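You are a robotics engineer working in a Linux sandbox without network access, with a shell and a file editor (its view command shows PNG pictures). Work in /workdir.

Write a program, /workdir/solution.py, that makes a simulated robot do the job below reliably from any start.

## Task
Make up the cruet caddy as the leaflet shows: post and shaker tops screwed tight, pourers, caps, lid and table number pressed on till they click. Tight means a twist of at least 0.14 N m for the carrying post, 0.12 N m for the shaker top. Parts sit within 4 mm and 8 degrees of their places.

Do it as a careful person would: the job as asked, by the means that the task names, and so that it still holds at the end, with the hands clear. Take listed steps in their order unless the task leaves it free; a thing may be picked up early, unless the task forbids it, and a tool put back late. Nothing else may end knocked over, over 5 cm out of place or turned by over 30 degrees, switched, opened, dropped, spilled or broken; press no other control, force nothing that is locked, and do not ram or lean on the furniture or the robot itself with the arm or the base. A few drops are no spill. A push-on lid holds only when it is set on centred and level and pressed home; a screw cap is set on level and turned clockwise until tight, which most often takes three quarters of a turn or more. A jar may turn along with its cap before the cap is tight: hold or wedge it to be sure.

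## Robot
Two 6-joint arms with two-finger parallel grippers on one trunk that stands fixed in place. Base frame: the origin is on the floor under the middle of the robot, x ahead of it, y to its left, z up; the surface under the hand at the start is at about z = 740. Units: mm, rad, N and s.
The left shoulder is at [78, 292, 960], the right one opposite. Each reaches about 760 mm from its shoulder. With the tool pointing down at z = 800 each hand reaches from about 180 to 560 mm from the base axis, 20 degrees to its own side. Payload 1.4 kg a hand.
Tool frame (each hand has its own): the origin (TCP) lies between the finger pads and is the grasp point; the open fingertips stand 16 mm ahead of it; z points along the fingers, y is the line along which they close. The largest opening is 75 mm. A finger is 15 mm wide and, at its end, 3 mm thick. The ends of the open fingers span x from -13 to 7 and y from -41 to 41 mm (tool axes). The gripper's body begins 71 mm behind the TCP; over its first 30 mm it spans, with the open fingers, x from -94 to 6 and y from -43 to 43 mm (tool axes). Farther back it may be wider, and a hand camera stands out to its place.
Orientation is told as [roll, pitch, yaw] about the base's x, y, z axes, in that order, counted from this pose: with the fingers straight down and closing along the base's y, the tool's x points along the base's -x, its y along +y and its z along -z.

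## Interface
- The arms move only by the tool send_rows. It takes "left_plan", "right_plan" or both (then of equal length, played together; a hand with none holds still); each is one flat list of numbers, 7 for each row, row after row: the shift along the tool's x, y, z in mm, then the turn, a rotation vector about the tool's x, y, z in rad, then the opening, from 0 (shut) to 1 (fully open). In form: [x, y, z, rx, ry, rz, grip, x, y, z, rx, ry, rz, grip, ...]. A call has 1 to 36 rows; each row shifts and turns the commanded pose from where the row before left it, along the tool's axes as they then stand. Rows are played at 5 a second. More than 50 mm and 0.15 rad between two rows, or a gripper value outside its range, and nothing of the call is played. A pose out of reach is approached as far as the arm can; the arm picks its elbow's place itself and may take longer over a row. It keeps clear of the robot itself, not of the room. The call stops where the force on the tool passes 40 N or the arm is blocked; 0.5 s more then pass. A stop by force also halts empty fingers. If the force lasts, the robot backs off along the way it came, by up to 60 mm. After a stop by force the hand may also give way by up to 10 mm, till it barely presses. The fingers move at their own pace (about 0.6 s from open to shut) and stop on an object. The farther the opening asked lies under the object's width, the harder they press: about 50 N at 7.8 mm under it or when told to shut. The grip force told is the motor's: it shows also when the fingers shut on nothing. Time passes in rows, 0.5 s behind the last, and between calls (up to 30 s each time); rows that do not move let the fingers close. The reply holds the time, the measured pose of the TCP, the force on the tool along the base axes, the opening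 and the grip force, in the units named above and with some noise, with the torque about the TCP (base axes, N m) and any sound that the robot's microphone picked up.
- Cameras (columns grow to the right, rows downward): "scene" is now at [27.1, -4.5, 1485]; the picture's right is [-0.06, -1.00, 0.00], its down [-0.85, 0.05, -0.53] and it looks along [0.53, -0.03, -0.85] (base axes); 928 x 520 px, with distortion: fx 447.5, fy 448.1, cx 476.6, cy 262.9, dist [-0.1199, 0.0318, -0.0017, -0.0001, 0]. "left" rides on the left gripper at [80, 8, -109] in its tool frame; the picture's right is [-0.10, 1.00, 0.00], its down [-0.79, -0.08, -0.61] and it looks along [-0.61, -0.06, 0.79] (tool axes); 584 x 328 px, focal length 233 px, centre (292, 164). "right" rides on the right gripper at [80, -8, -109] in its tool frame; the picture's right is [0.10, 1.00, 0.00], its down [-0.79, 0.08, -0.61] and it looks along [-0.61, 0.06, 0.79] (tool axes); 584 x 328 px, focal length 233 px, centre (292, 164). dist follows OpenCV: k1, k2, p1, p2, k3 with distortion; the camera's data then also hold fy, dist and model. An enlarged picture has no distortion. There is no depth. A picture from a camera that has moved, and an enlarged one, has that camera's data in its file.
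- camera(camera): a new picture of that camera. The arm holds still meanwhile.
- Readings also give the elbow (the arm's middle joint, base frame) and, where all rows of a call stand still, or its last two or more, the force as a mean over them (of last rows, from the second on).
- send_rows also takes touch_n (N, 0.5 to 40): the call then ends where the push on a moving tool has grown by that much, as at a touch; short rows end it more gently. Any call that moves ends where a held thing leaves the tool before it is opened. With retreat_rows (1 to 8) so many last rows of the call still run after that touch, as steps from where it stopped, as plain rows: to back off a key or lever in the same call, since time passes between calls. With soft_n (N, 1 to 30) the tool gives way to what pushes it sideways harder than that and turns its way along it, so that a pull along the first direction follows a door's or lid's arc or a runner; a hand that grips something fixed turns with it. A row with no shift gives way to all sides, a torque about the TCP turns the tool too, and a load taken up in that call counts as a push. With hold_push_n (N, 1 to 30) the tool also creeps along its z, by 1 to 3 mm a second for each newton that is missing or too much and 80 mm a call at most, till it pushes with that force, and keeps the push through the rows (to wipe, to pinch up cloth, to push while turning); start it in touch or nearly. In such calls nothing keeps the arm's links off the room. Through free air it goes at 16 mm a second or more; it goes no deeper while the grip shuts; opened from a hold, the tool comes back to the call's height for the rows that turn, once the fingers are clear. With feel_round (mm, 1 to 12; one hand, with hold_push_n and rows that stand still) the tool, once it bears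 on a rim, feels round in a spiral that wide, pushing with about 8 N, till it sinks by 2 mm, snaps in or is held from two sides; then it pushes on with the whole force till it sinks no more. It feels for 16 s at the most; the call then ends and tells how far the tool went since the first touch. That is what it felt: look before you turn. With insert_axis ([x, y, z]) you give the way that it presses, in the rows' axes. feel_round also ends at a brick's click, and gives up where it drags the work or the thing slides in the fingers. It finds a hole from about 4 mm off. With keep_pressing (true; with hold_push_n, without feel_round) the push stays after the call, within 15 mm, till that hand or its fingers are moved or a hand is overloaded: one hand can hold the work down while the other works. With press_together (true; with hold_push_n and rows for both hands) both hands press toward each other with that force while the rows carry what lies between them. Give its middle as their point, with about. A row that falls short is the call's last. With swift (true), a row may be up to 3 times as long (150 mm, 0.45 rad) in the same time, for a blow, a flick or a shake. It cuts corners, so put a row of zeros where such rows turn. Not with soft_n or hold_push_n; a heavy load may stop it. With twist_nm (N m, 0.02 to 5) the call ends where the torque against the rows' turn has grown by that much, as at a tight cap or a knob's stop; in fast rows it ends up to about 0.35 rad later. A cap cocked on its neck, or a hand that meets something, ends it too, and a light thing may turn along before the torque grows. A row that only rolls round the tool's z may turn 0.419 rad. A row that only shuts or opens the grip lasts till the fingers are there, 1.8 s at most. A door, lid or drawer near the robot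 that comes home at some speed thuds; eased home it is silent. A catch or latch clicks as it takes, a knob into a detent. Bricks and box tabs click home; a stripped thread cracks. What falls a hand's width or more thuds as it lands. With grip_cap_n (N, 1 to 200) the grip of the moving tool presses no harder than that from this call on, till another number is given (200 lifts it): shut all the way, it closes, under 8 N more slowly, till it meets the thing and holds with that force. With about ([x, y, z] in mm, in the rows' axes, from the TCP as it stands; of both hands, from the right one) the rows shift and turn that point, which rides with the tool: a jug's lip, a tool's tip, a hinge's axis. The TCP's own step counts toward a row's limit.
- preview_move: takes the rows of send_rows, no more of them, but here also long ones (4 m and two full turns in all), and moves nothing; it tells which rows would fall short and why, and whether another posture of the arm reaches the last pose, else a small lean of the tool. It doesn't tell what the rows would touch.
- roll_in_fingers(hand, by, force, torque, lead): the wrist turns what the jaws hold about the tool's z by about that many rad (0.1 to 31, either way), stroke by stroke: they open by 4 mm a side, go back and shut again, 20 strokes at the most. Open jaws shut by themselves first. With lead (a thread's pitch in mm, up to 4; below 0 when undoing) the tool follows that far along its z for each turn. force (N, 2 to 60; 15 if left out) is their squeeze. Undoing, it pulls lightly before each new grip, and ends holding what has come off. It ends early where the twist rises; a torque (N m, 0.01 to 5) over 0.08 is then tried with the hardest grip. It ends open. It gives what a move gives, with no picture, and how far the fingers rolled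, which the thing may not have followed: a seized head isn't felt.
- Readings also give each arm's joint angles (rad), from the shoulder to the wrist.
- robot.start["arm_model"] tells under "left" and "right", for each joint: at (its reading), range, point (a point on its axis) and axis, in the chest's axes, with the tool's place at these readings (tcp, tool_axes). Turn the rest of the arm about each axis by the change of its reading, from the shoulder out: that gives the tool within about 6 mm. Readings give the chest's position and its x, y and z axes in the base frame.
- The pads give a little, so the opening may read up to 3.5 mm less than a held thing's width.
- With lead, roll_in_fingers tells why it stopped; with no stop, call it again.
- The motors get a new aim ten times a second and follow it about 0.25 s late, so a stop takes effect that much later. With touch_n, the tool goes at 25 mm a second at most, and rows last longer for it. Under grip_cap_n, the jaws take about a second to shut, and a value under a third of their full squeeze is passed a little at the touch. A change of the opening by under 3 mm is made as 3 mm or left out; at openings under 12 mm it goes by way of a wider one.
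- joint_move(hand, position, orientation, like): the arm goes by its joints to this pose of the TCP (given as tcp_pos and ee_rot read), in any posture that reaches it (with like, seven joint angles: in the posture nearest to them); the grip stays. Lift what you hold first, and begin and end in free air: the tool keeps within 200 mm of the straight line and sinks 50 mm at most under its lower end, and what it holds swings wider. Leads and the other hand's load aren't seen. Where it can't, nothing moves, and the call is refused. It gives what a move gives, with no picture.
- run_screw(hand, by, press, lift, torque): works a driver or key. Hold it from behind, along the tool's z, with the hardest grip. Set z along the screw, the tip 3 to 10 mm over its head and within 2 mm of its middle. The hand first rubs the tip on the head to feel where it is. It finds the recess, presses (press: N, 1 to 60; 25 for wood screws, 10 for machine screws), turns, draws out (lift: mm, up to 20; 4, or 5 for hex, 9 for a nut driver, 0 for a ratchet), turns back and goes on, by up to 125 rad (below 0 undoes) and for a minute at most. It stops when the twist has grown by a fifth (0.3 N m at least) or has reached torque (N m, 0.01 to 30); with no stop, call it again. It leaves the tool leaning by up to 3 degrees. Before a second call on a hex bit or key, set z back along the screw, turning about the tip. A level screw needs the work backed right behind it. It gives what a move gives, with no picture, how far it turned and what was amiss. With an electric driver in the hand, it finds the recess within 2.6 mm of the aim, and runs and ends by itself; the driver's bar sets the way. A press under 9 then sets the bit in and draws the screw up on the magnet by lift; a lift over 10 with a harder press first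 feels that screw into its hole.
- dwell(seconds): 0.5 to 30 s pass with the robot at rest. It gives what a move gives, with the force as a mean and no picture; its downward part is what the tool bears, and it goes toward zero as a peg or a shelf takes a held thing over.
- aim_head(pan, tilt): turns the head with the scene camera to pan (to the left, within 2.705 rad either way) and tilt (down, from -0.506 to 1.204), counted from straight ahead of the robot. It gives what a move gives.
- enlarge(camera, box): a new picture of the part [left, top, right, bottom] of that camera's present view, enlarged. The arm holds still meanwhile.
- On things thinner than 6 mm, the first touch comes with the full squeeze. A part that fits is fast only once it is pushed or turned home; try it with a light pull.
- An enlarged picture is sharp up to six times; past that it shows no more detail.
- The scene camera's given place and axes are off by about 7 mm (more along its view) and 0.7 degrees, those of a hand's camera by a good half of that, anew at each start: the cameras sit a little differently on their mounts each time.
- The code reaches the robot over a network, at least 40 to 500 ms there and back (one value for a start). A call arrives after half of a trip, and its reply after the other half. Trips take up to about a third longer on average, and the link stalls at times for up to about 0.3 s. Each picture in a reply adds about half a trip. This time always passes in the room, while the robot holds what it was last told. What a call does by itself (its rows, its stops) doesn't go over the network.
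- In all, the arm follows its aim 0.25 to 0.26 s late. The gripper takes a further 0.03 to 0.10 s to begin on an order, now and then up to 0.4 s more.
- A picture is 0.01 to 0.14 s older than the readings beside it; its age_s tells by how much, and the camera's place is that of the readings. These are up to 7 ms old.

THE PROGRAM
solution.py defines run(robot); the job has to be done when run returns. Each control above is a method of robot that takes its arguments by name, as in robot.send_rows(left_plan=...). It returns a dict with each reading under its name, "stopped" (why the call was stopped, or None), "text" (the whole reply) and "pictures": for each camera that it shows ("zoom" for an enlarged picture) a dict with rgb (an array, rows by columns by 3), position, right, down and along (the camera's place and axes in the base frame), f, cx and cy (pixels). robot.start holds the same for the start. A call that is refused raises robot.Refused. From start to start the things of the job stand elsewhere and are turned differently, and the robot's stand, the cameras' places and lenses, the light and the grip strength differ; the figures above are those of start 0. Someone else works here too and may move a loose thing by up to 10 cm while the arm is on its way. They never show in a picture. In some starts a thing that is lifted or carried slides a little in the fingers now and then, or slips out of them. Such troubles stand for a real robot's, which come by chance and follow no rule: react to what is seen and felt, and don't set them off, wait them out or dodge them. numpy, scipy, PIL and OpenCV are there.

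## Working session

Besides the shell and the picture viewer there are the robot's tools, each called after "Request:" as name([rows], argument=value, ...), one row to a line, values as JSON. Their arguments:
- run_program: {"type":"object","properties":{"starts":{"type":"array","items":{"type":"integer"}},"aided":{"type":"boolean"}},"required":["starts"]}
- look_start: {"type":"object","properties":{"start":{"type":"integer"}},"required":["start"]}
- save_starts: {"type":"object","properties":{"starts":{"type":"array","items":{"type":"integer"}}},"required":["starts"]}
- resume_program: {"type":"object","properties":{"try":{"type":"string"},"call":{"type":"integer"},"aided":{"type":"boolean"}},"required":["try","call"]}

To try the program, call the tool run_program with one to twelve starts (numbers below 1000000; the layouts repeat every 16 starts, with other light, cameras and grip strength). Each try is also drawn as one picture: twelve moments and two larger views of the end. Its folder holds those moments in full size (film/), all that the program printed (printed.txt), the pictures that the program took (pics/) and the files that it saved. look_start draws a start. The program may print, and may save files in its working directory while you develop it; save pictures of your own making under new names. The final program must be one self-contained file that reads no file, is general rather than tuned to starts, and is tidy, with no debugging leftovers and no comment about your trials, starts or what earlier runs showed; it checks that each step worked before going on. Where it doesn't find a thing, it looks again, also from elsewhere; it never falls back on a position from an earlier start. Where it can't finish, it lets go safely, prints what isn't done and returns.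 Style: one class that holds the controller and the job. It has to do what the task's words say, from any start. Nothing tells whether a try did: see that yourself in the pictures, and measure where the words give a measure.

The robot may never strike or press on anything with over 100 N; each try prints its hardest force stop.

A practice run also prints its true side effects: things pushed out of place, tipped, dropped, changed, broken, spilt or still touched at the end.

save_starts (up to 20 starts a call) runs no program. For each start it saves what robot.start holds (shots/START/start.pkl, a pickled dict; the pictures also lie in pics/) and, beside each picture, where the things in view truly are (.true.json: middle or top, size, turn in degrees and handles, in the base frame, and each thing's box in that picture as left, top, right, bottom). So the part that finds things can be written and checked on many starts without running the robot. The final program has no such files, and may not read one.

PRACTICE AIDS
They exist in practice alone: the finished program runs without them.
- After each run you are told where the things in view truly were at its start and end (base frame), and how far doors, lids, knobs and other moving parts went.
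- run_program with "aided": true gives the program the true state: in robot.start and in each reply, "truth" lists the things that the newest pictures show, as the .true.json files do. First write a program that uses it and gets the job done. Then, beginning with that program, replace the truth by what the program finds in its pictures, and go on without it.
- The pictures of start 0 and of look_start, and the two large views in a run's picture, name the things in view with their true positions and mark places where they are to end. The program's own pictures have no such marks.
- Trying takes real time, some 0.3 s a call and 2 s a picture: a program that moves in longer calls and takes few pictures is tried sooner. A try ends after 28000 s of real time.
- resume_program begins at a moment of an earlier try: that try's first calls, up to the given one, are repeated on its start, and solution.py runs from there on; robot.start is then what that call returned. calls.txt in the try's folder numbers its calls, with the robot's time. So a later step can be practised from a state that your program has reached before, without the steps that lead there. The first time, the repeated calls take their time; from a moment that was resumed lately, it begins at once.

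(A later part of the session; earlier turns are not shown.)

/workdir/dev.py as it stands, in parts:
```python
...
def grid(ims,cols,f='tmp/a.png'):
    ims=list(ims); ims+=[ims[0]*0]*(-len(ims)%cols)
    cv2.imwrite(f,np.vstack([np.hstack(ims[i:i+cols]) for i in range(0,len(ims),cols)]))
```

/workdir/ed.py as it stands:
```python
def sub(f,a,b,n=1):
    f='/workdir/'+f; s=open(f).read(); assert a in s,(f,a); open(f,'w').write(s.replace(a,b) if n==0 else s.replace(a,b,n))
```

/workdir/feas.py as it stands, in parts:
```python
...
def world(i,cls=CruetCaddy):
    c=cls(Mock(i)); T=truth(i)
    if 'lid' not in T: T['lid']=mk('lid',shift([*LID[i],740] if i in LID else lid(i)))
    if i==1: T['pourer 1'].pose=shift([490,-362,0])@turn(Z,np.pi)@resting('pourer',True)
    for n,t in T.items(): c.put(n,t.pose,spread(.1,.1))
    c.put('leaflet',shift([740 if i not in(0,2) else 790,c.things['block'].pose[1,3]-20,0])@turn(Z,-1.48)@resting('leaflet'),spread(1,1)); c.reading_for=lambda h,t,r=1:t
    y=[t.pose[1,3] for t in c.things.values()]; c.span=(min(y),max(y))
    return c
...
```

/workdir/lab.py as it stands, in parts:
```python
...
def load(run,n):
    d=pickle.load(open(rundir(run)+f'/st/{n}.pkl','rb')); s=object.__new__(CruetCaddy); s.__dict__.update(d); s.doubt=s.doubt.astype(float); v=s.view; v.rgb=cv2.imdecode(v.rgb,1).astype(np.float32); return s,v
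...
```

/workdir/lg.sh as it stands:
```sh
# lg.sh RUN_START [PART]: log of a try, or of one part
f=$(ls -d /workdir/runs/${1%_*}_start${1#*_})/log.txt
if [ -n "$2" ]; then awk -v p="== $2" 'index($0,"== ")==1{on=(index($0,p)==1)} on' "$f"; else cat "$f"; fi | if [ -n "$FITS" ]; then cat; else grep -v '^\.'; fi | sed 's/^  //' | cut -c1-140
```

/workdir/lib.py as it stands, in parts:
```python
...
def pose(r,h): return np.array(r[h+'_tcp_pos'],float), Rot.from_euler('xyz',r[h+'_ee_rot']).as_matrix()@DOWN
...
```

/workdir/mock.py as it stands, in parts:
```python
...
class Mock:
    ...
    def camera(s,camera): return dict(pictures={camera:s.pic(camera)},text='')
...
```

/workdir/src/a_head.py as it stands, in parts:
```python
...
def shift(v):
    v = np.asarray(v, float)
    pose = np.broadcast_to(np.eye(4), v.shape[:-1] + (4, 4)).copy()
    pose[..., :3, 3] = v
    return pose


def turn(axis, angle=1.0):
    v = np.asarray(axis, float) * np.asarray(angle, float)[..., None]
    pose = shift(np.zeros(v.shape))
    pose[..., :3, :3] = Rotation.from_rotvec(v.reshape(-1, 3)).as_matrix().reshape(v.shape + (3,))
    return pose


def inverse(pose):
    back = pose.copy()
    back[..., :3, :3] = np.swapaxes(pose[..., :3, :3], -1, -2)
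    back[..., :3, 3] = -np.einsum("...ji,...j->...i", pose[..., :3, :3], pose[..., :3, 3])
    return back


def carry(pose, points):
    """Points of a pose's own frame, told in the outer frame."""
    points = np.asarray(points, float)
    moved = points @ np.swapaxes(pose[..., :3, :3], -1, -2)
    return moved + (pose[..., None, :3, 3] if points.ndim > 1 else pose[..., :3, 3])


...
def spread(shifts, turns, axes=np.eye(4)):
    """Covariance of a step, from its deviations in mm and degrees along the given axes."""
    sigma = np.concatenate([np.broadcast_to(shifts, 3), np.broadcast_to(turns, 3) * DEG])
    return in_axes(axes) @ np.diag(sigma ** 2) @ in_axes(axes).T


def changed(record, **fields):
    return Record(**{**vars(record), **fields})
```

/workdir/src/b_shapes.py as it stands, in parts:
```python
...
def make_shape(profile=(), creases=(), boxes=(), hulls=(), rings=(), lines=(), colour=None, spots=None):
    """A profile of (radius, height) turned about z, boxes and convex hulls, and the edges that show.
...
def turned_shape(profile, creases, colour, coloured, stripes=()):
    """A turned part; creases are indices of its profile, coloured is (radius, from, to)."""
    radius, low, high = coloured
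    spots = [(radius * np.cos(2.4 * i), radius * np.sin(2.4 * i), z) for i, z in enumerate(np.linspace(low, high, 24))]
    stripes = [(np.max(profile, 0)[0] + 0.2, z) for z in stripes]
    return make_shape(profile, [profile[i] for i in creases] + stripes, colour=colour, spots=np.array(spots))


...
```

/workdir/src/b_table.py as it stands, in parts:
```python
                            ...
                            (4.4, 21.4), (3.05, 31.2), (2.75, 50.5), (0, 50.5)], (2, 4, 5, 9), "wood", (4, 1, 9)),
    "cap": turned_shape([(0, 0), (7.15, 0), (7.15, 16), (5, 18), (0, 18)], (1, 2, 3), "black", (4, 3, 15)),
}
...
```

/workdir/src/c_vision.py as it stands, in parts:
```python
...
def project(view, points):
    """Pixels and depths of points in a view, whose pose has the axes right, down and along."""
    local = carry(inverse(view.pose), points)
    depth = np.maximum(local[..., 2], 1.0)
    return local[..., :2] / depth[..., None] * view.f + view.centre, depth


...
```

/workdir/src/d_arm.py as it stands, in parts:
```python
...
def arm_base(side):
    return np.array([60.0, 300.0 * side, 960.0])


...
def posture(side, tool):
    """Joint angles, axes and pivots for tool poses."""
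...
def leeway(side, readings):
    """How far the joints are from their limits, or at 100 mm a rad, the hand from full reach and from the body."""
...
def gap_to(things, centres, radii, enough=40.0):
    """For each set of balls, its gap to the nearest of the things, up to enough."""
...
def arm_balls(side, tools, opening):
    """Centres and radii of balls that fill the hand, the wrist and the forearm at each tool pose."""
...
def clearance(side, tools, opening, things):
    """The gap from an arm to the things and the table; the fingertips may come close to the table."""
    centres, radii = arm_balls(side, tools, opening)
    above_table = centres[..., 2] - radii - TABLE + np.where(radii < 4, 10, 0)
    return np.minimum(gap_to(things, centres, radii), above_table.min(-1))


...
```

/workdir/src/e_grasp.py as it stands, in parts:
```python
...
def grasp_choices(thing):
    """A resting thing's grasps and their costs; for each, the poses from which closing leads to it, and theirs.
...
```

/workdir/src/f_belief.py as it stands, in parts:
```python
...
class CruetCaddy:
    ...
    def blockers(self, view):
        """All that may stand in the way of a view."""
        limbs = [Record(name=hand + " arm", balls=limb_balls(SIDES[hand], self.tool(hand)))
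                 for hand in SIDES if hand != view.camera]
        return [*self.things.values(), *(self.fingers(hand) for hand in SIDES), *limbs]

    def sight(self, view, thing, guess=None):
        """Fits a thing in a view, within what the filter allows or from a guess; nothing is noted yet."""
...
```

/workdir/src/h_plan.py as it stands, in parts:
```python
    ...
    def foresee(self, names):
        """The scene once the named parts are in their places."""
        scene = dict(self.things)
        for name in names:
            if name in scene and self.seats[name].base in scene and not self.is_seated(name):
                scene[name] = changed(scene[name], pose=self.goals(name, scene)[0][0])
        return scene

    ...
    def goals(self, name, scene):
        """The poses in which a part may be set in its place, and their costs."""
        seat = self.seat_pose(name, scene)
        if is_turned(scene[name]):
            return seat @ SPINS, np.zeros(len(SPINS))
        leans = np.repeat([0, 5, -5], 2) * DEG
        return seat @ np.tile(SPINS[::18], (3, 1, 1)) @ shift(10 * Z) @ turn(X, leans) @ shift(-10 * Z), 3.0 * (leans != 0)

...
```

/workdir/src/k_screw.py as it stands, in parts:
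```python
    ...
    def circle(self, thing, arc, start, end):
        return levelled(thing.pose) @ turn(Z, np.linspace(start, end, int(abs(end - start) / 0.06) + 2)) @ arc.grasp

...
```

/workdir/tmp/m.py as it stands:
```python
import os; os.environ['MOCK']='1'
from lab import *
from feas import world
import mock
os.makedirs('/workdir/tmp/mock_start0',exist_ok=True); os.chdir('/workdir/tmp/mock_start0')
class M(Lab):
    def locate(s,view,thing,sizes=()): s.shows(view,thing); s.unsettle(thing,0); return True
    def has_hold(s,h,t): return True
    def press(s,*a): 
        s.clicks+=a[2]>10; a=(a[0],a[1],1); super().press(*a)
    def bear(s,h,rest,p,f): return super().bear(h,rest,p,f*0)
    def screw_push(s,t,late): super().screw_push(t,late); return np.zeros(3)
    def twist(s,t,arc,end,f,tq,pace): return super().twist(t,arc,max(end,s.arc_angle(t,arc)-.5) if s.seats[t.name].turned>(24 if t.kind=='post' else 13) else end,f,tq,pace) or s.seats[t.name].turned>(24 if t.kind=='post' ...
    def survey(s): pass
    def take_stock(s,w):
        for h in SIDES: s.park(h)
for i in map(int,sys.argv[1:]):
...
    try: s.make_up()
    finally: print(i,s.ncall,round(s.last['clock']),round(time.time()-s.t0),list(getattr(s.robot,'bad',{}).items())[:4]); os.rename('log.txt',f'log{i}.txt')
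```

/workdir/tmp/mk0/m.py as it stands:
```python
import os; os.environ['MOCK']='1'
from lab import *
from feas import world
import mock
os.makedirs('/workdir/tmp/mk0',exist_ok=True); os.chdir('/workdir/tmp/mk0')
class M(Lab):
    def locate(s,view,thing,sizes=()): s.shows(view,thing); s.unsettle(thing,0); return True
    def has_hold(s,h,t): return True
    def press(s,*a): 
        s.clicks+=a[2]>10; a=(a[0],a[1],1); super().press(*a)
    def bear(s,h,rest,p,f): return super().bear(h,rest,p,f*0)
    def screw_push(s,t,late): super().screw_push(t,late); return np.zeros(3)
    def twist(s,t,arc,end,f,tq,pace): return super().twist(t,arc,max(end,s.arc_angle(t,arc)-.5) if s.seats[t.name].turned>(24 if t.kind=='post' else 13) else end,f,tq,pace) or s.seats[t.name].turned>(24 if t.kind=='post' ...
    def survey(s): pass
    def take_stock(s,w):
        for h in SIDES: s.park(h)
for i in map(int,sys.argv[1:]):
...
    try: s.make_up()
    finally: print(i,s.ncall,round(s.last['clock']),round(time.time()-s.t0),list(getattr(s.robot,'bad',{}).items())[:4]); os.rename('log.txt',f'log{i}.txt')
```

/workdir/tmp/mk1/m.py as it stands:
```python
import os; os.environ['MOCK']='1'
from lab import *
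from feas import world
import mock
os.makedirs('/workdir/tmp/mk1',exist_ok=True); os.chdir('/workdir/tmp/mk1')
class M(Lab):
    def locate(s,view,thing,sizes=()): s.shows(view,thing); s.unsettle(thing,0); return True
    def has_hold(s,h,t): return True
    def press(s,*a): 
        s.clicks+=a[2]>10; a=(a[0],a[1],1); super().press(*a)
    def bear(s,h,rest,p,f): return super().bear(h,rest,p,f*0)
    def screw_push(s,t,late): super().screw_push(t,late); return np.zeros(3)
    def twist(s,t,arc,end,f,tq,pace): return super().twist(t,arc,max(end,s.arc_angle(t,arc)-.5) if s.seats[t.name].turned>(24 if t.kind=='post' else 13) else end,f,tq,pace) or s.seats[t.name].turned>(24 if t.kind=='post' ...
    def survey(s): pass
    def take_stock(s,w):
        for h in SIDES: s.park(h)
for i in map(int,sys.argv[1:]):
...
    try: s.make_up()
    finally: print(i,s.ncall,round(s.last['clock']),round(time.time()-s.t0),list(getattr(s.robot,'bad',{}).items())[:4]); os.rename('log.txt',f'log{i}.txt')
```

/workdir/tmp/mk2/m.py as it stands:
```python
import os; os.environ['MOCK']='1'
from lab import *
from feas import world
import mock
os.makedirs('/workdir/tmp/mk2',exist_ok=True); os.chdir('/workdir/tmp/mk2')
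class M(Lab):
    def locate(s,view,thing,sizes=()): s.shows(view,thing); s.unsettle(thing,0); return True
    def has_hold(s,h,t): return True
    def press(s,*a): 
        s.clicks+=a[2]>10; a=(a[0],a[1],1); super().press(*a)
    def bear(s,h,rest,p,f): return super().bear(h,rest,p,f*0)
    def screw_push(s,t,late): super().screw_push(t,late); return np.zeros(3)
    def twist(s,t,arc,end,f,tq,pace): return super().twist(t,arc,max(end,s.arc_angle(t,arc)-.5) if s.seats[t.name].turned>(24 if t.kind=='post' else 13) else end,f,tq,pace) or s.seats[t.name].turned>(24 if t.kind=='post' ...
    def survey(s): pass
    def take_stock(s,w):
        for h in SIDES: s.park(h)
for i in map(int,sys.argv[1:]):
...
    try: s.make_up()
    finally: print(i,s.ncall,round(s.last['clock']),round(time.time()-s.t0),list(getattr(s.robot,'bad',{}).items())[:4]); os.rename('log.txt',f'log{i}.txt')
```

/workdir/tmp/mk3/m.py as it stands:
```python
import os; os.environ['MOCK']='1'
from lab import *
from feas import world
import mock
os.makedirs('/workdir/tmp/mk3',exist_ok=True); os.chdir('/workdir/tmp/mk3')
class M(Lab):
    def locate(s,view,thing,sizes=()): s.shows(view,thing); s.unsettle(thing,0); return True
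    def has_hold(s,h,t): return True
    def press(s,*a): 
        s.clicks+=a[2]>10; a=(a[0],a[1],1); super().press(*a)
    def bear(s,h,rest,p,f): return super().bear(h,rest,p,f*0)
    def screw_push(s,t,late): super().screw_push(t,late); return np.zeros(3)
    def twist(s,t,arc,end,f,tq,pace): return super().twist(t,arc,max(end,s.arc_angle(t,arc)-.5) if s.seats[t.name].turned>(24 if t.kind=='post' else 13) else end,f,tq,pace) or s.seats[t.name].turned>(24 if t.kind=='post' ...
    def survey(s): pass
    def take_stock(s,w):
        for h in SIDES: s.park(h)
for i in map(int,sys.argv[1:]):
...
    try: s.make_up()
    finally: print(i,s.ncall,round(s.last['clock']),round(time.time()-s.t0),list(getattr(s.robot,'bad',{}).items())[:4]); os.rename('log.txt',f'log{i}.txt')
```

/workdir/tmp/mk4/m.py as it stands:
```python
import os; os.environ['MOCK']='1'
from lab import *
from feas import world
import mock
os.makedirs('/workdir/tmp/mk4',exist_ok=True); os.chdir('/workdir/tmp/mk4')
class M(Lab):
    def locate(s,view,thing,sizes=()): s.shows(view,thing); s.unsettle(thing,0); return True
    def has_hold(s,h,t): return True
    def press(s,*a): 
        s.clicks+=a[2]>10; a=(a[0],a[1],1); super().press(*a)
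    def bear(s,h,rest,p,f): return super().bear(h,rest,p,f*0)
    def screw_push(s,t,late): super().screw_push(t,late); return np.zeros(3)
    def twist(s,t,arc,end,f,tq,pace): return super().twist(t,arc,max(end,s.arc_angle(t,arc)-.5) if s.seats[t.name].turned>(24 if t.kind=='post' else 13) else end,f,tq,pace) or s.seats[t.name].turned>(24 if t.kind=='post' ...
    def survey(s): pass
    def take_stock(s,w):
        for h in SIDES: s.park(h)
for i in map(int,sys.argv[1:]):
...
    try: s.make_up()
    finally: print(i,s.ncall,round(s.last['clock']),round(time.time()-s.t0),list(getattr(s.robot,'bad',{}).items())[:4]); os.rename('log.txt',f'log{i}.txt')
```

```bash
cd /workdir; cat show.py; cat lay.py | head -60; for r in 20 21; do FITS=1 ./lg.sh 037_$r cap | grep -E 'lead|==|grip w|move cap'; done
```

```text
"""show.py RUN[_START] n:thing,thing ... overlays fits (or with prefix ~ the prior belief) on logged picture n"""
from lab import *
ims=[]
for a in sys.argv[2:]:
    n,*names=a.split(':'); s,v=load(sys.argv[1],n); names=[x.replace('_',' ') for x in names[0].split(',')] if names and names[0] else []; F=[]
    for nm in names:
        if nm[0]=='~': F.append(s.things[nm[1:]]); continue
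        f=s.sight(v,s.things[nm])
        if f: F.append(f); print(n,nm,f.seen,round(f.support,2),round(f.surprise,1),quiet(step_between(s.things[nm].pose,f.pose)*[1,1,1,57,57,57]))
    k=float(os.environ.get('K',1)); im=draw(v,F,s.blockers(v),s=k*584/v.size[0],gamma=.75)
    ims.append(cv2.resize(im if v.camera=='scene' else im[::-1,::-1],(int(584*k),int(328*k))))
grid(ims,min(len(ims),int(os.environ.get('C',2))))
from dev import *
import json
KIND={'cruet caddy block':'block','ceramic oil cruet':'oil','ceramic vinegar cruet':'vinegar','salt shaker':'salt','pepper shaker':'pepper','toothpick pot':'pot','napkin pack':'napkins','tapas menu':'menu','carrying post':'post','table number':'number','steel pourer':'pourer','pourer cap':'cap','shaker top':'top','toothpick pot lid':'lid'}
def mk(kind,pose,name=None): return Record(name=name or kind,kind=kind,shape=SHAPES[kind],pose=pose,spread=spread([1,1,0],[0,0,.5]))
def from_truth(TT):
    T={}
    for t in TT:
        if t['name'] not in KIND: continue
        k=KIND[t['name']]; S=SHAPES[k]; c=np.array(t['centre']); R=turn(Z,t['yaw']*DEG)
        if t['tilt']>45: P=shift(c)@R@turn(Y,np.pi/2)@shift(-S.height/2*Z)
        else: P=shift([*c[:2],t['foot_top_z'][0]])@R
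        n=k if k not in('pourer','cap','top') else k+(' 1' if k+' 1' not in T else ' 2')
        T[n]=mk(k,P,n)
    if 'post' in T: T['stand']=mk('stand',T['post'].pose@shift([-55,0,-4]))
    if 'menu' in T: T['holder']=mk('holder',T['menu'].pose@shift([0,0,-4]))
    return T
def truth(i):
    T={}
    for c in ['scene','left','right']:
        for t in json.load(open(f'/workdir/shots/{i}/pics/000_{c}.true.json'))['things']: T[(t['name'],tuple(t['centre']))]=t
    return from_truth(T.values())
def lid(i):
    p=pickle.load(open(f'/workdir/shots/{i}/start.pkl','rb'))['pictures']['scene']; a=p['rgb'].astype(float)
    m=(a[...,2]>1.8*a[...,0])&(a[...,2]>1.4*a[...,1])&(a[...,2]>70); n,l,st,c=cv2.connectedComponentsWithStats(m.astype(np.uint8)); k=1+st[1:,4].argmax()
    u=cv2.undistortPoints(c[k][None,None],np.array([[p['f'],0,p['cx']],[0,p['fy'],p['cy']],[0,0,1]]),p['dist'])[0,0]*p['f']+[p['cx'],p['cy']]
    return on_level(mkview(p),u,756)-16*Z
== cap 2 #704 clock 880 real 545
. #710 s lead cap 2 0.00->0.90 
#710 move cap 2 cost 3.4 right final from[318.7 79.3] tilt 20
. #713 r lead cap 2 0.90->3.13 
. #715 r lead cap 2 3.13->6.41 
#722 grip w13.2
#724 move cap 2 cost 1.3 right final 
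== cap 1 #787 clock 974 real 600
. #793 s lead cap 1 0.00->0.51 
#793 move cap 1 cost 1.7 right final from[397.3 -20.4] tilt 0
. #796 r lead cap 1 0.51->1.43 
. #798 r lead cap 1 1.43->2.97 
#800 grip w13.2
#802 move cap 1 cost 1.3 right final 
== cap 1 #779 clock 1135 real 668
. #785 s lead cap 1 0.00->0.58 
#785 move cap 1 cost 15.4 left final from[631.8 27.4] tilt 53
. #788 l lead cap 1 0.58->0.40 FLIP
. #794 s lead cap 1 0.40->0.20 FLIP
#794 move cap 1 cost 14.5 left final from[631.6 27.4] tilt 53
. #797 l lead cap 1 0.20->0.61 FLIP
. #803 s lead cap 1 0.61->0.02 
#803 move cap 1 cost 8.2 right final from[637.6 42.8] tilt 53
. #806 r lead cap 1 0.02->1.52 FLIP
. #812 s lead cap 1 1.52->2.21 
#812 move cap 1 cost 14.3 left final from[631.8 27.4] tilt 53
. #815 l lead cap 1 2.21->1.25 
. #817 l lead cap 1 1.25->0.75 
#819 grip w19.3
#821 move cap 1 cost 1.9 left final 
== cap 2 #887 clock 1298 real 755
. #893 s lead cap 2 0.00->1.61 
#893 move cap 2 cost 2.7 left final from[288.7 115.7] tilt 20
. #896 l lead cap 2 1.61->4.05 
. #898 l lead cap 2 4.05->6.87 
#902 grip w13.3
#904 move cap 2 cost 1.3 left final 
```

```bash
cd /workdir; cat > tmp/t.py <<'E'
from lab import *
L=[('037_20',n,'cap 2') for n in (710,713,715)]+[('037_20',n,'cap 1') for n in (793,796,798)]+[('037_21',n,'cap 1') for n in (785,788,806,815,817)]+[('037_21',n,'cap 2') for n in (893,896,898)]+[('037_20',724,'cap 2'),('037_20',802,'cap 1'),('037_21',904,'cap 2'),('037_21',821,'cap 1')]
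ims=[]
for run,n,name in L:
    s,v=load(run,n); t=s.things[name]; f=s.sight(v,t); c,d=project(v,carry(f.pose,9*Z)); k=v.f/d
    im=cv2.getRectSubPix(v.rgb,(int(32*k),int(32*k)),tuple(map(float,c)))
    im=cv2.resize((255*np.clip(im/160,0,1)**.7).astype(np.uint8)[...,::-1],(250,250),interpolation=cv2.INTER_CUBIC)
    if v.camera!='scene': im=im[::-1,::-1].copy()
    cv2.putText(im,f'{run[4:]} {n} {v.camera[0]} {k:.1f}',(3,14),0,.5,(0,0,255)); ims.append(im)
grid(ims,6)
E
./py tmp/t.py
```

```text
(no output)
```

View /workdir/tmp/a.png

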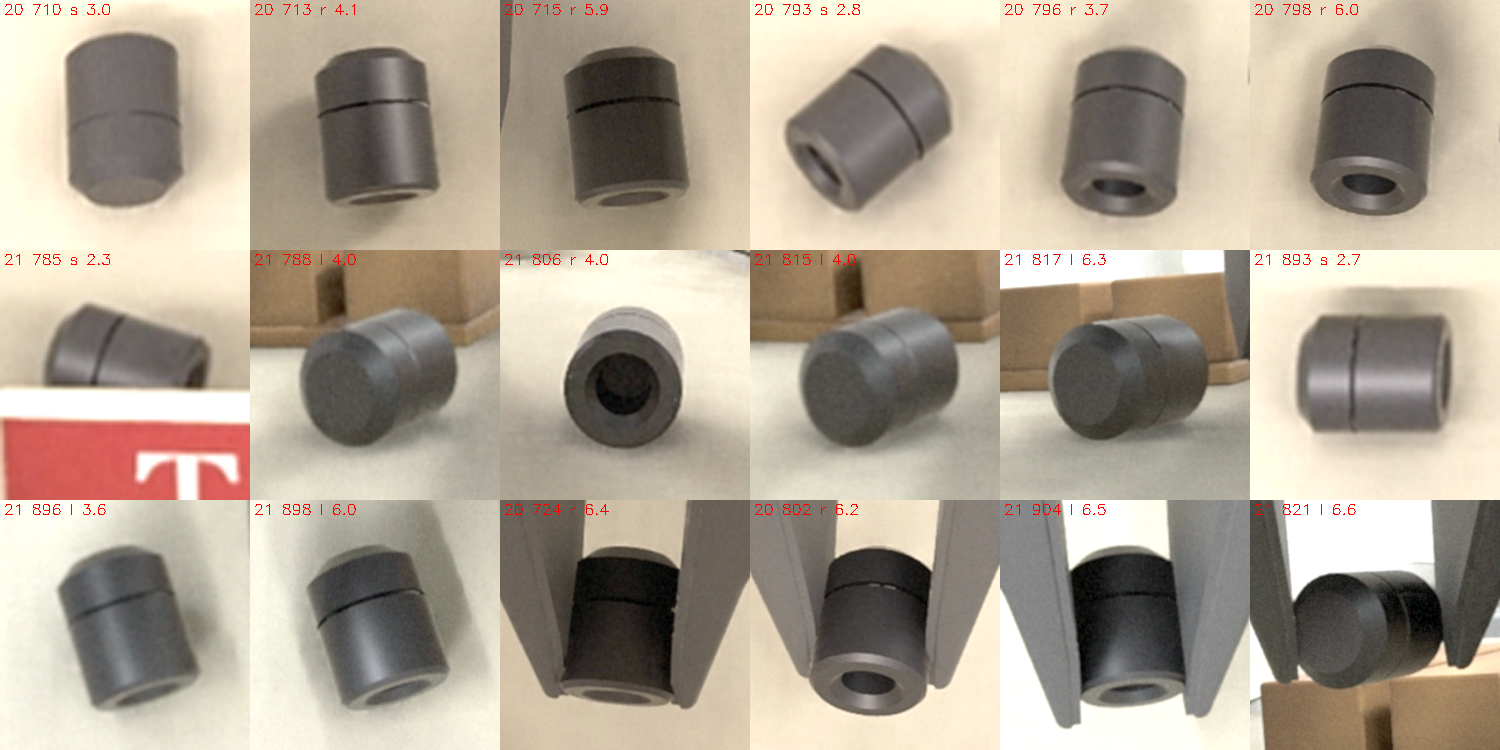

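```bash
cd /workdir; cat > tmp/t.py <<'E'
from lab import *
L=[('037_20',n,'cap 2') for n in (710,713,715)]+[('037_20',n,'cap 1') for n in (793,796,798)]+[('037_21',n,'cap 1') for n in (785,788,806,815,817)]+[('037_21',n,'cap 2') for n in (893,896,898)]+[('037_20',724,'cap 2'),('037_20',802,'cap 1'),('037_21',904,'cap 2')]
D=[]
for run,n,name in L:
    s,v=load(run,n); t=s.things[name]; f=s.sight(v,t); P=f.pose
    m=shift(carry(P,9*Z)); Q=m@turn(Z,np.pi)@inverse(m)@P
    if run=='037_21' and name=='cap 1':
        ref=load(run,817)[0].things[name].pose
        if P[:3,2]@ref[:3,2]<0: P,Q=Q,P
    D.append((v,t,s.blockers(v),P,Q))
def mk(p):
    r,c0,g,c1,rf,H,rh,gw=p
    prof=[(0,0),(r-c0,0),(r,c0),(r,c1),(rf,H),(0,H)]
    return make_shape(prof,[prof[2],prof[3],prof[4],(rh,0)]+[(r+.05,g+d) for d in ((-gw,gw) if gw else (0,))])
def ev(p,both=False):
    S=mk(p); out=[]
    for v,t,B,P,Q in D:
        fs=[fit(v,changed(t,shape=S,pose=X_,spread=spread(1.5,[1,1,4])),B,X_,8) for X_ in ((P,Q) if both else (P,))]
        out.append([f.support for f in fs]+[fs[0].seen])
    return np.array(out)
p=np.array([7.15,.6,10.9,16,5,18,3.3,0.]); best=ev(p)[:,0].mean(); print(best)
for st in (.4,.2,.1):
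  for i in range(8):
    for sg in (1,-1):
        while True:
            q=p.copy(); q[i]+=sg*st
            if q[7]<0 or q[1]<.05: break
            e=ev(q)[:,0].mean()
            if e>best+1e-3: best,p=e,q
            else: break
  print(best,p)
o=ev(p,True); print(np.c_[o,(o[:,0]-o[:,1])*np.sqrt(o[:,2])].T)
p[7]=0; o=ev(p,True); print(np.c_[o,(o[:,0]-o[:,1])*np.sqrt(o[:,2])].T)
E
time ./py tmp/t.py
```

```text
0.7825660622497868
0.7825660622497868 [ 7.15  0.6  10.9  16.    5.   18.    3.3   0.  ]
0.7825660622497868 [ 7.15  0.6  10.9  16.    5.   18.    3.3   0.  ]
0.784499837996841 [ 7.15  0.6  10.9  16.    4.9  18.    3.3   0.  ]
[[  0.78   0.81   0.87   0.83   0.83   0.81   0.87   0.71   0.85   0.71   0.74   0.79   0.76   0.82   0.72   0.74   0.7 ]
 [  0.61   0.58   0.56   0.68   0.7    0.61   0.64   0.66   0.77   0.66   0.65   0.55   0.59   0.54   0.55   0.5    0.54]
 [105.   151.   221.   104.   129.   220.    39.   152.   135.   152.   245.    95.   138.   221.   129.   153.   125.  ]
 [  1.7    2.75   4.56   1.6    1.48   2.96   1.42   0.59   0.96   0.67   1.49   2.3    2.03   4.09   1.87   2.95   1.85]]
[[  0.78   0.81   0.87   0.83   0.83   0.81   0.87   0.71   0.85   0.71   0.74   0.79   0.76   0.82   0.72   0.74   0.7 ]
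 [  0.61   0.58   0.56   0.68   0.7    0.61   0.64   0.66   0.77   0.66   0.65   0.55   0.59   0.54   0.55   0.5    0.54]
 [105.   151.   221.   104.   129.   220.    39.   152.   135.   152.   245.    95.   138.   221.   129.   153.   125.  ]
 [  1.7    2.75   4.56   1.6    1.48   2.96   1.42   0.59   0.96   0.67   1.49   2.3    2.03   4.09   1.87   2.95   1.85]]
real	0m9.887s
user	0m10.028s
sys	0m0.060s
```

```bash
cd /workdir; cat feas.py mock.py tmp/mm.sh ed.py
```

```text
from lay import *
from mock import Mock
LID={2:(749,254),14:(560,210)}
def world(i,cls=CruetCaddy):
    c=cls(Mock(i)); T=truth(i)
    if 'lid' not in T: T['lid']=mk('lid',shift([*LID[i],740] if i in LID else lid(i)))
    if i==1: T['pourer 1'].pose=shift([490,-362,0])@turn(Z,np.pi)@resting('pourer',True)
    for n,t in T.items(): c.put(n,t.pose,spread(.1,.1))
    c.put('leaflet',shift([740 if i not in(0,2) else 790,c.things['block'].pose[1,3]-20,0])@turn(Z,-1.48)@resting('leaflet'),spread(1,1)); c.reading_for=lambda h,t,r=1:t
    y=[t.pose[1,3] for t in c.things.values()]; c.span=(min(y),max(y))
    return c
if __name__=='__main__':
  for i in map(int,sys.argv[1:]):
    c=world(i); o=[]; t0=time.time(); done=[]
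    for n in sum(STEPS,()):
        if n not in c.things: continue
        S=c.foresee(done); m=c.best_move(n,S); done.append(n)
        if m.cost>12:
            t=S[n]; H=c.holds(t,S); e=c.best_stopover(c.things[n],c.holds(c.things[n],c.things),c.things,S)
            o.append(f"{n}:{m.cost:.0f}{'' if getattr(m,'final',1) else 's'}(pick {' '.join(f'{h[0]}{v[2][0]:.0f}' for h,v in H.items())} early {e.cost:.0f})".replace('inf','-'))
    print(i,f'{time.time()-t0:.0f}s',' '.join(o),flush=True)
"""kinematic stand-in for the robot: blank pictures, checks row limits. python3 mock.py START runs solution.py"""
from dev import *
import os,runpy
class Mock:
    class Refused(Exception): pass
    def __init__(s,i):
        s.start=pickle.load(open(f'/workdir/shots/{i}/start.pkl','rb')); s.T={h:read_tool(s.start,h) for h in SIDES}; s.w={h:75. for h in SIDES}; s.t=0; s.n=0
        s.M={h:inverse(s.T[h])@camera_pose(s.start['pictures'][h]) for h in SIDES}; s.scene=camera_pose(s.start['pictures']['scene'])
    def reply(s):
        r=dict(stopped=None,text='',clock=s.t); s.n+=1
        for h in SIDES:
            r.update({h+'_tcp_pos':s.T[h][:3,3].tolist(),h+'_ee_rot':Rotation.from_matrix((s.T[h]@DOWN)[:3,:3]).as_euler('xyz').tolist(),h+'_width':s.w[h],h+'_force':[0,0,0],h+'_mean force':[0,0,0],h+'_torque':[0,0,0],h+'_grip_force':0})
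        return r
    def send_rows(s,left_plan=None,right_plan=None,**k):
        for h,p in(('left',left_plan),('right',right_plan)):
            if p is None: continue
            assert all(type(x) is float for x in p); p=np.reshape(p,(-1,7)); assert 1<=len(p)<=36; s.t+=.2*len(p)+.5
            for r in p:
                assert np.linalg.norm(r[:3])<=50 and np.linalg.norm(r[3:6])<=.15 and 0<=r[6]<=1,r
                s.T[h]=s.T[h]@nudged(np.eye(4),r[:6]); s.w[h]=75*r[6]
                if leeway(SIDES[h],s.T[h])<-.03: s.bad=getattr(s,'bad',{}); s.bad.setdefault(s.n,posture(SIDES[h],s.T[h]).angles.round(2))
        return s.reply()
    def dwell(s,seconds): return s.reply()
    def aim_head(s,pan,tilt): return s.reply()
    def pic(s,c,box=None):
        p=dict(s.start['pictures'][c]); P=s.scene if c=='scene' else s.T[c]@s.M[c]; H,W=p['rgb'].shape[:2]
        p.update(position=P[:3,3],right=P[:3,0],down=P[:3,1],along=P[:3,2],rgb=p['rgb']*0+128)
        if box:
            assert 0<=box[0]<box[2]<=W and 0<=box[1]<box[3]<=H,box
            z=W/(box[2]-box[0]); p.update(f=p['f']*z,cx=(p['cx']-box[0])*z,cy=(p['cy']-box[1])*z); p.pop('dist',0)
        return p
    def camera(s,camera): return dict(pictures={camera:s.pic(camera)},text='')
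    def enlarge(s,camera,box): return dict(pictures={'zoom':s.pic(camera,box)},text='')
if __name__=='__main__':
    i=int(sys.argv[1]); d=f'/workdir/tmp/mock_start{i}'; os.makedirs(d,exist_ok=True); os.chdir(d); os.environ['MOCK']='1'
    m=Mock(i); t=time.time(); runpy.run_path('/workdir/solution.py')['run'](m); print('mock ok',m.n,m.t,time.time()-t)
cd /workdir; sed -i "s#mock_start0'#mock_start0'#" tmp/m.py
run(){ for i in "$@"; do mkdir -p tmp/mk$i; sed "s#tmp/mock_start0#tmp/mk$i#g" tmp/m.py > tmp/mk$i/m.py; ./py tmp/mk$i/m.py $i 2>&1 | uniq | tail -3 | cut -c1-200 > tmp/mk$i/out; done; }
A=(); B=(); k=0; for i in "$@"; do if ((k%2)); then B+=($i); else A+=($i); fi; k=$((k+1)); done
run "${A[@]}" & run "${B[@]}"; wait
for i in "$@"; do cat tmp/mk$i/out | grep -v 'made up'; grep -h 'arc ' tmp/mk$i/log$i.txt | awk '{printf "%s %s/%s; ", $3,$4,$6}'; grep -c 'stop \[.*from' tmp/mk$i/log$i.txt; grep -h RECOVER tmp/mk$i/log$i.txt | grep -v None | cut -d' ' -f5- | uniq | head -3; done
def sub(f,a,b,n=1):
    f='/workdir/'+f; s=open(f).read(); assert a in s,(f,a); open(f,'w').write(s.replace(a,b) if n==0 else s.replace(a,b,n))
```

```bash
cd /workdir; cp -r src bak/src_c; cat tmp/m.py; cat > tmp/e.py <<'E'
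from ed import sub
sub('src/b_shapes.py','''"cap": turned_shape([(0, 0), (7.15, 0), (7.15, 16), (5, 18), (0, 18)], (1, 2, 3), "black", (4, 3, 15)),''',
'''"cap": turned_shape([(0, 0), (3.3, 0), (6.55, 0), (7.15, 0.6), (7.15, 16), (4.9, 18), (0, 18)], (1, 3, 4, 5), "black",
                        (4, 3, 15), (10.9,)),''')
E
./py tmp/e.py; (./py feas.py 0 1 2 3 4 5 6 7 > tmp/f1.txt & ./py feas.py 8 9 10 11 12 13 14 15 > tmp/f2.txt; wait; cat tmp/f1.txt tmp/f2.txt)
```

```text
import os; os.environ['MOCK']='1'
from lab import *
from feas import world
import mock
os.makedirs('/workdir/tmp/mock_start0',exist_ok=True); os.chdir('/workdir/tmp/mock_start0')
class M(Lab):
    def locate(s,view,thing,sizes=()): s.shows(view,thing); s.unsettle(thing,0); return True
    def has_hold(s,h,t): return True
    def press(s,*a): 
        s.clicks+=a[2]>10; a=(a[0],a[1],1); super().press(*a)
    def bear(s,h,rest,p,f): return super().bear(h,rest,p,f*0)
    def screw_push(s,t,late): super().screw_push(t,late); return np.zeros(3)
    def twist(s,t,arc,end,f,tq,pace): return super().twist(t,arc,max(end,s.arc_angle(t,arc)-.5) if s.seats[t.name].turned>(24 if t.kind=='post' else 13) else end,f,tq,pace) or s.seats[t.name].turned>(24 if t.kind=='post' else 13)
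    def survey(s): pass
    def take_stock(s,w):
        for h in SIDES: s.park(h)
for i in map(int,sys.argv[1:]):
    s=world(i,M); s.reading_for=lambda h,t,r=1:t.copy(); 0
    try: s.make_up()
    finally: print(i,s.ncall,round(s.last['clock']),round(time.time()-s.t0),list(getattr(s.robot,'bad',{}).items())[:4]); os.rename('log.txt',f'log{i}.txt')
0 2s pourer 2:15s(pick r4 early 19)
1 2s pourer 1:28(pick r20 early 31)
2 3s 
3 4s pourer 2:12(pick r1 early 13)
4 2s 
5 4s cap 1:13(pick l11 early 19)
6 4s pourer 1:-(pick  early -)
7 4s 
8 2s menu:-(pick r3 early -) cap 1:-(pick  early -)
9 3s pourer 1:13s(pick r1 early 13)
10 3s menu:16(pick l5 r5 early -) napkins:13s(pick l8 r0 early 13) pourer 2:13s(pick r3 early 27)
11 3s 
12 3s 
13 4s pourer 2:20(pick r15 early -) top 2:14(pick l11 early 7)
14 3s vinegar:-(pick l0 early -)
15 3s Traceback (most recent call last):
  File "/workdir/tmp/e.py", line 2, in <module>
    sub('src/b_shapes.py','''"cap": turned_shape([(0, 0), (7.15, 0), (7.15, 16), (5, 18), (0, 18)], (1, 2, 3), "black", (4, 3, 15)),''',
    ~~~^^^^^^^^^^^^^^^^^^^^^^^^^^^^^^^^^^^^^^^^^^^^^^^^^^^^^^^^^^^^^^^^^^^^^^^^^^^^^^^^^^^^^^^^^^^^^^^^^^^^^^^^^^^^^^^^^^^^^^^^^^^^^^^^^
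    '''"cap": turned_shape([(0, 0), (3.3, 0), (6.55, 0), (7.15, 0.6), (7.15, 16), (4.9, 18), (0, 18)], (1, 3, 4, 5), "black",
    ^^^^^^^^^^^^^^^^^^^^^^^^^^^^^^^^^^^^^^^^^^^^^^^^^^^^^^^^^^^^^^^^^^^^^^^^^^^^^^^^^^^^^^^^^^^^^^^^^^^^^^^^^^^^^^^^^^^^^^^^^
                            (4, 3, 15), (10.9,)),''')
                            ^^^^^^^^^^^^^^^^^^^^^^^^^
  File "/workdir/ed.py", line 2, in sub
    f='/workdir/'+f; s=open(f).read(); assert a in s,(f,a); open(f,'w').write(s.replace(a,b) if n==0 else s.replace(a,b,n))
                                              ^^^^^^
AssertionError: ('/workdir/src/b_shapes.py', '"cap": turned_shape([(0, 0), (7.15, 0), (7.15, 16), (5, 18), (0, 18)], (1, 2, 3), "black", (4, 3, 15)),')
```

```bash
cd /workdir; grep -n '"cap": turned' src/*.py | cut -c1-40; sed -i 's#src/b_shapes.py#src/b_table.py#' tmp/e.py; ./py tmp/e.py; cat > map.py <<'E'
from feas import *
def draw_map(things,k=.5,title=''):
    im=np.full((int(900*k),int(1400*k),3),255,np.uint8); px=lambda P:(np.c_[700-P[...,1].ravel(),900-P[...,0].ravel()]*k).astype(np.int32)
    for sd in(1,-1): cv2.circle(im,tuple(px(arm_base(sd))[0].tolist()),int(705*k),(200,200,255))
    for n,t in things.items():
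        for part in t.shape.skin: cv2.polylines(im,[cv2.convexHull(px(carry(t.pose,part)))],True,(90,90,90))
        c=px(carry(t.pose,t.shape.middle))[0]; cv2.putText(im,n[:4]+n[-1]*(' ' in n),(int(c[0])+6,int(c[1])-6),0,.38,(0,0,200))
        if n=='block': cv2.circle(im,tuple(px(carry(t.pose,np.array([57.6,61,0.])))[0].tolist()),4,(255,0,0),-1)
        if t.kind in('cap','pourer'): cv2.line(im,*[tuple(p) for p in px(carry(t.pose,np.array([[0,0,0],[0,0,60.]]))).tolist()],(0,160,0))
    cv2.putText(im,title,(5,20),0,.7,(0,0,0)); return im[:int(760*k)]
if __name__=='__main__': grid([draw_map(world(int(i)).things,.6,i) for i in sys.argv[1:]],2)
E
./py map.py 6 8 14 10 1 13
```

```text
src/b_table.py:35:    "cap": turned_shap
```

View /workdir/tmp/a.png

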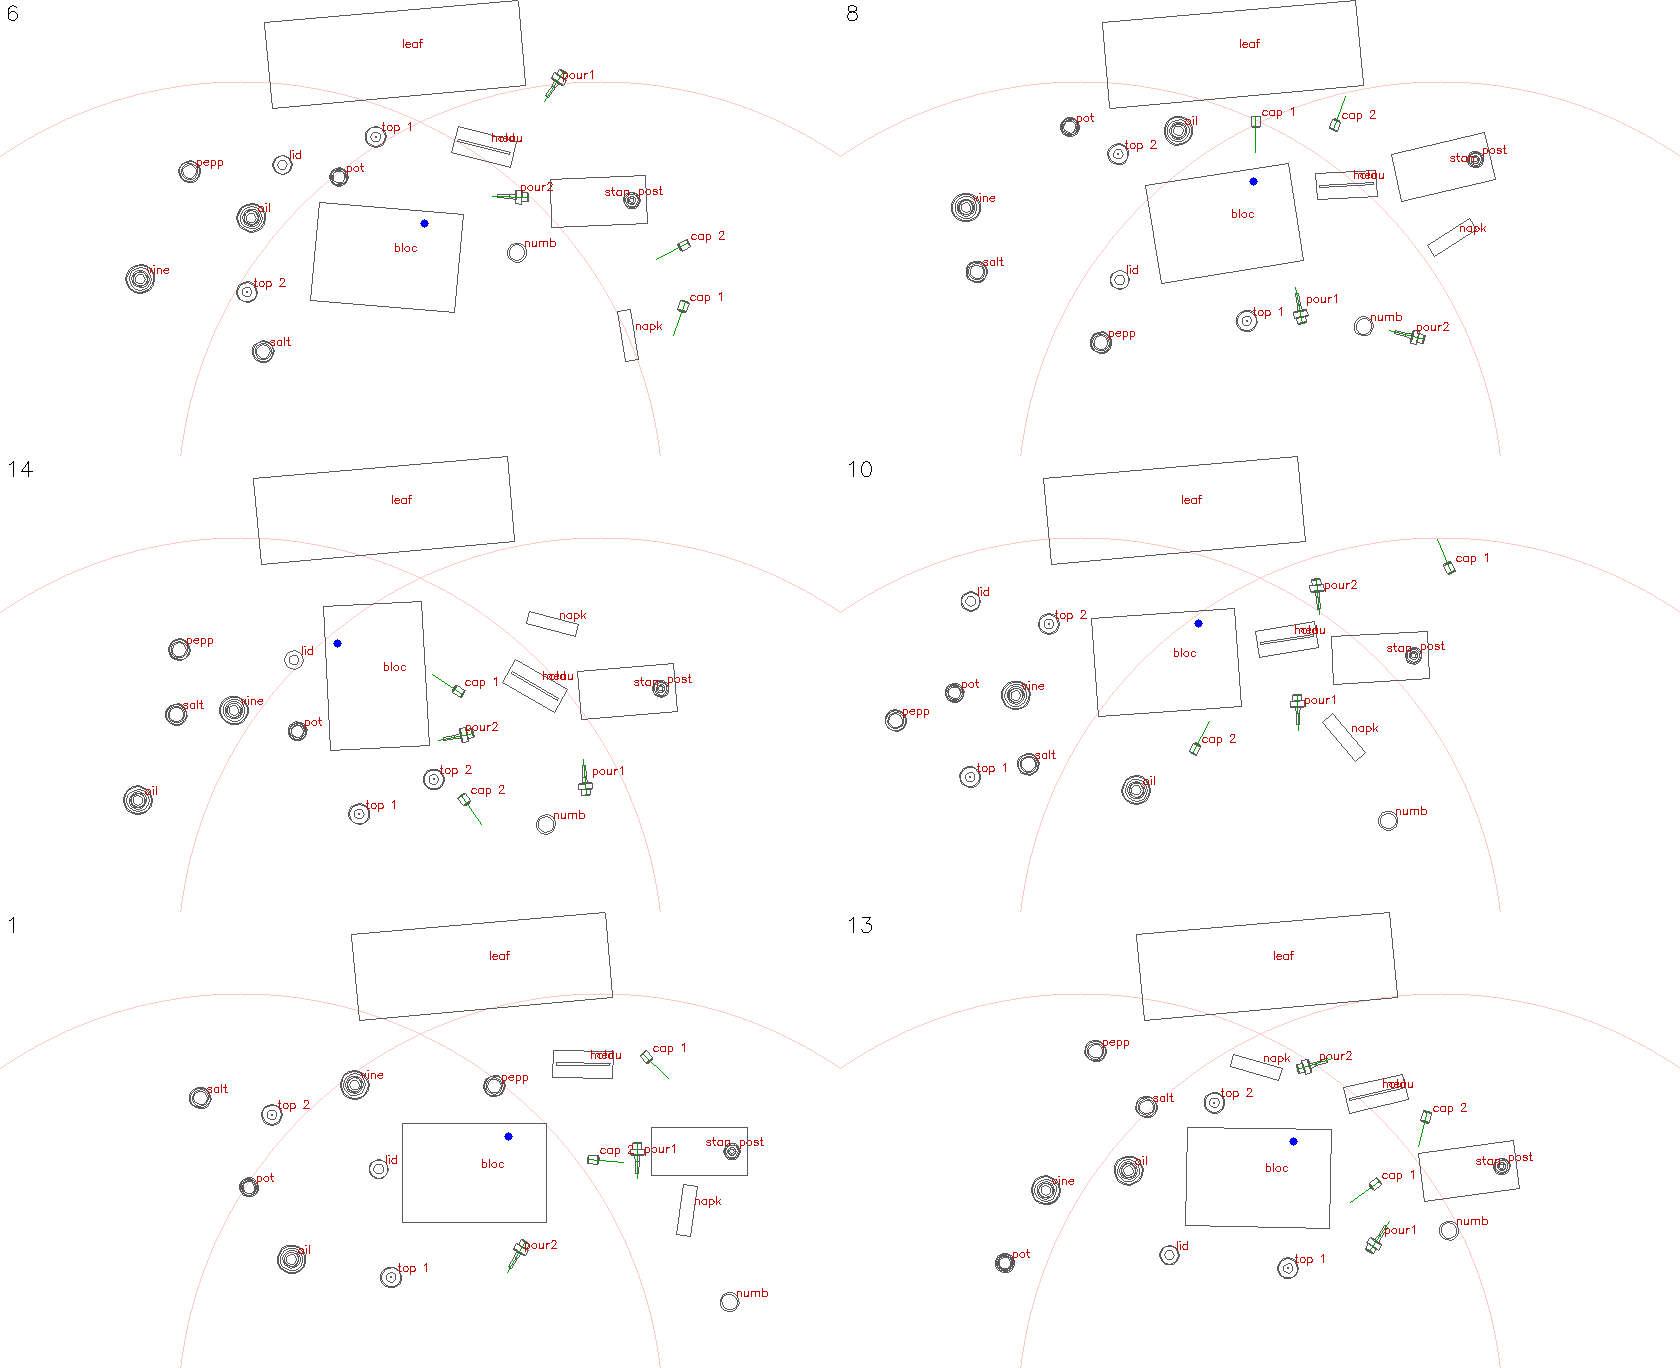

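```bash
cd /workdir; cat > tmp/t.py <<'E'
from feas import *
def why(c,hand,t,tools,play,scene,top=4,extra=None):
    T=tools.reshape(-1,4,4); lw=np.minimum(leeway(SIDES[hand],T),leeway(SIDES[hand],shift(25*Z)@T))
    obs=[o for o in scene.values() if o.name!=t.name]; op=GRIPS[t.kind][0]+play
    g=np.min([clearance(SIDES[hand],shift(u*Z)@T@shift(-b*Z),op,obs) for u,b in((0,0),(25,0),(25,40))],0)
    sc=np.minimum(lw*100-1,g-1.5)
    for i in np.argsort(-sc)[:top]:
        who=min(obs,key=lambda o:min(gap_to([o],*arm_balls(SIDES[hand],(shift(u*Z)@T[i]@shift(-b*Z))[None],op))[0] for u,b in((0,0),(25,0),(25,40)))).name
        P=posture(SIDES[hand],T[i]); print(' ',hand,np.unravel_index(i,tools.shape[:-2]),f'lw {lw[i]*100:.1f} gap {g[i]:.1f} {who} tilt {np.degrees(np.arccos(-T[i,2,2])):.0f} st {P.stretch:.0f}',P.angles)
if __name__=='__main__':
  for i,n,early in((8,'cap 1',1),(8,'cap 1',0),(8,'cap 2',0),(6,'pourer 1',1)):
    c=world(i); A=list(sum(STEPS,())); S=c.things if early else c.foresee(A[:A.index(n)]); t=S[n]; print(i,n,early)
    for h in SIDES: why(c,h,t,t.pose@grasp_choices(t)[2],18,S,2)
  for i,n in((8,'menu'),(14,'vinegar'),(10,'menu')):
    c=world(i); A=list(sum(STEPS,())); S=c.foresee(A[:A.index(n)]); t=S[n]; print(i,n,'place'); G=grasp_choices(t)[0]
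    for h in SIDES: why(c,h,t,c.goals(n,S)[0][None]@G[:,None],10,S,2)
E
cp tmp/t.py why.py; ./py why.py
```

```text
8 cap 1 1
  left (13, 2) lw -7.2 gap -14.1 block tilt 50 st 521 [0.47 1.6  0.24 0.45 1.77 0.17]
  left (13, 4) lw -3.4 gap -14.1 block tilt 50 st 517 [0.43 1.6  0.24 0.43 1.58 0.01]
  right (13, 5) lw -12.9 gap -6.1 holder tilt 50 st 527 [-0.41  1.6   0.24  0.45  1.76  0.16]
  right (13, 1) lw -13.8 gap -14.1 block tilt 50 st 528 [-0.49  1.6   0.24  0.45  1.36 -0.18]
8 cap 1 0
  left (15, 8) lw -16.5 gap -17.5 napkins tilt 53 st 530 [ 0.33  1.61  0.24  0.47  1.08 -0.41]
  left (13, 6) lw -7.6 gap -22.0 napkins tilt 50 st 522 [ 0.39  1.6   0.24  0.45  1.36 -0.18]
  right (15, 5) lw -3.0 gap -14.3 holder tilt 53 st 517 [-0.41  1.62  0.24  0.38  1.77  0.16]
  right (13, 5) lw -12.9 gap -15.0 menu tilt 50 st 527 [-0.41  1.6   0.24  0.45  1.76  0.16]
8 cap 2 0
  left (14, 2) lw -53.7 gap -22.3 block tilt 53 st 568 [0.59 1.61 0.24 0.36 1.59 0.01]
  left (14, 4) lw -56.7 gap -27.3 menu tilt 53 st 571 [ 0.56  1.61  0.24  0.38  1.39 -0.14]
  right (12, 5) lw 42.0 gap 11.7 holder tilt 50 st 472 [-0.26  1.2   1.07 -0.    1.6   0.02]
  right (12, 1) lw 27.4 gap 11.7 block tilt 50 st 487 [-0.35  1.26  0.92  0.15  1.19 -0.34]
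6 pourer 1 1
  left (15, 0) lw -177.1 gap -22.5 menu tilt 53 st 691 [0.65 1.6  0.24 0.37 1.63 0.05]
  left (22, 0) lw -177.1 gap -27.4 menu tilt 34 st 691 [ 0.66  1.61  0.24  0.7   1.62 -3.08]
  right (15, 5) lw -3.2 gap -5.3 stand tilt 53 st 517 [-0.1   1.61  0.24  0.36  1.56 -0.01]
  right (15, 3) lw -8.5 gap -4.5 stand tilt 53 st 523 [-0.15  1.61  0.24  0.39  1.33 -0.19]
8 menu place
  left (38, 4) lw 37.7 gap 20.4 number tilt 75 st 459 [ 0.2   1.03  1.19  0.03  0.42 -0.56]
  left (39, 3) lw 37.7 gap 20.4 number tilt 75 st 459 [ 0.2   1.03  1.19  0.03  0.42 -0.56]
  right (42, 3) lw 3.5 gap 3.1 holder tilt 88 st 508 [-0.23  1.43  0.59  0.02  3.07  0.39]
  right (43, 4) lw 3.5 gap 3.1 holder tilt 88 st 508 [-0.23  1.43  0.59  0.02  3.07  0.39]
14 vinegar place
  left (3, 30) lw 0.7 gap -5.2 menu tilt 30 st 508 [ 0.33  1.23  0.59  0.9   1.26 -0.6 ]
  left (14, 29) lw -7.2 gap -5.0 menu tilt 30 st 517 [ 0.32  1.42  0.24  1.12  1.18 -0.78]
  right (8, 8) lw 20.0 gap 7.0 number tilt 75 st 494 [-0.42  1.34  0.83 -0.12  2.55  0.41]
  right (8, 7) lw 43.8 gap 2.0 number tilt 75 st 470 [-0.45  1.23  1.09 -0.37  2.36  0.28]
10 menu place
  left (99, 2) lw 12.1 gap 6.5 post tilt 60 st 501 [-0.    1.34  0.72  0.89  0.53  1.7 ]
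  left (98, 5) lw 12.1 gap 6.5 post tilt 60 st 501 [-0.    1.34  0.72  0.89  0.53  1.7 ]
  right (42, 5) lw 3.2 gap 0.1 holder tilt 88 st 511 [-0.37  1.51  0.53 -0.36  2.83  0.2 ]
  right (43, 2) lw 3.2 gap 0.1 holder tilt 88 st 511 [-0.37  1.51  0.53 -0.36  2.83  0.2 ]
```

```bash
cd /workdir; for d in runs/036_* runs/037_*; do echo $d $(stat -c %y $d/over.pkl $d/st/13.pkl $d/calls.txt 2>/dev/null | cut -c12-19); done; ls runs/037_start20 | head -20; du -sh runs/037_start20; cat runs/037_start20/calls.txt | awk '{print $2,$3}' | head -5; tail -3 runs/037_start20/calls.txt | cut -c1-200; cut -c1-60 runs/037_start20/calls.txt | grep -oE '(send_rows|camera|enlarge|dwell)' | sort | uniq -c
```

```text
runs/036_start17 16:27:39 00:00:00
runs/036_start18 16:27:34 00:00:00
runs/036_start19 16:27:31 00:00:00
runs/036_start22 16:27:20 00:00:00
runs/036_start23 16:27:17 00:00:00
runs/036_start26 16:27:20 00:00:00
runs/036_start30 16:27:21 00:00:00
runs/036_start37 16:27:36 00:00:00
runs/037_start20 17:23:19 00:00:00
runs/037_start21 17:23:19 00:00:00
calls.txt
ck
film
film.png
log.txt
pics
printed.txt
solution.py
st
506M	runs/037_start20
3.2 s
7.6 s
8.8 s
8.9 s
9.0 s
1525 1908.3 s send_rows
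1526 1909.1 s send_rows
1527 1910.1 s send_rows
    128 camera
     27 dwell
    326 enlarge
   1045 send_rows
```

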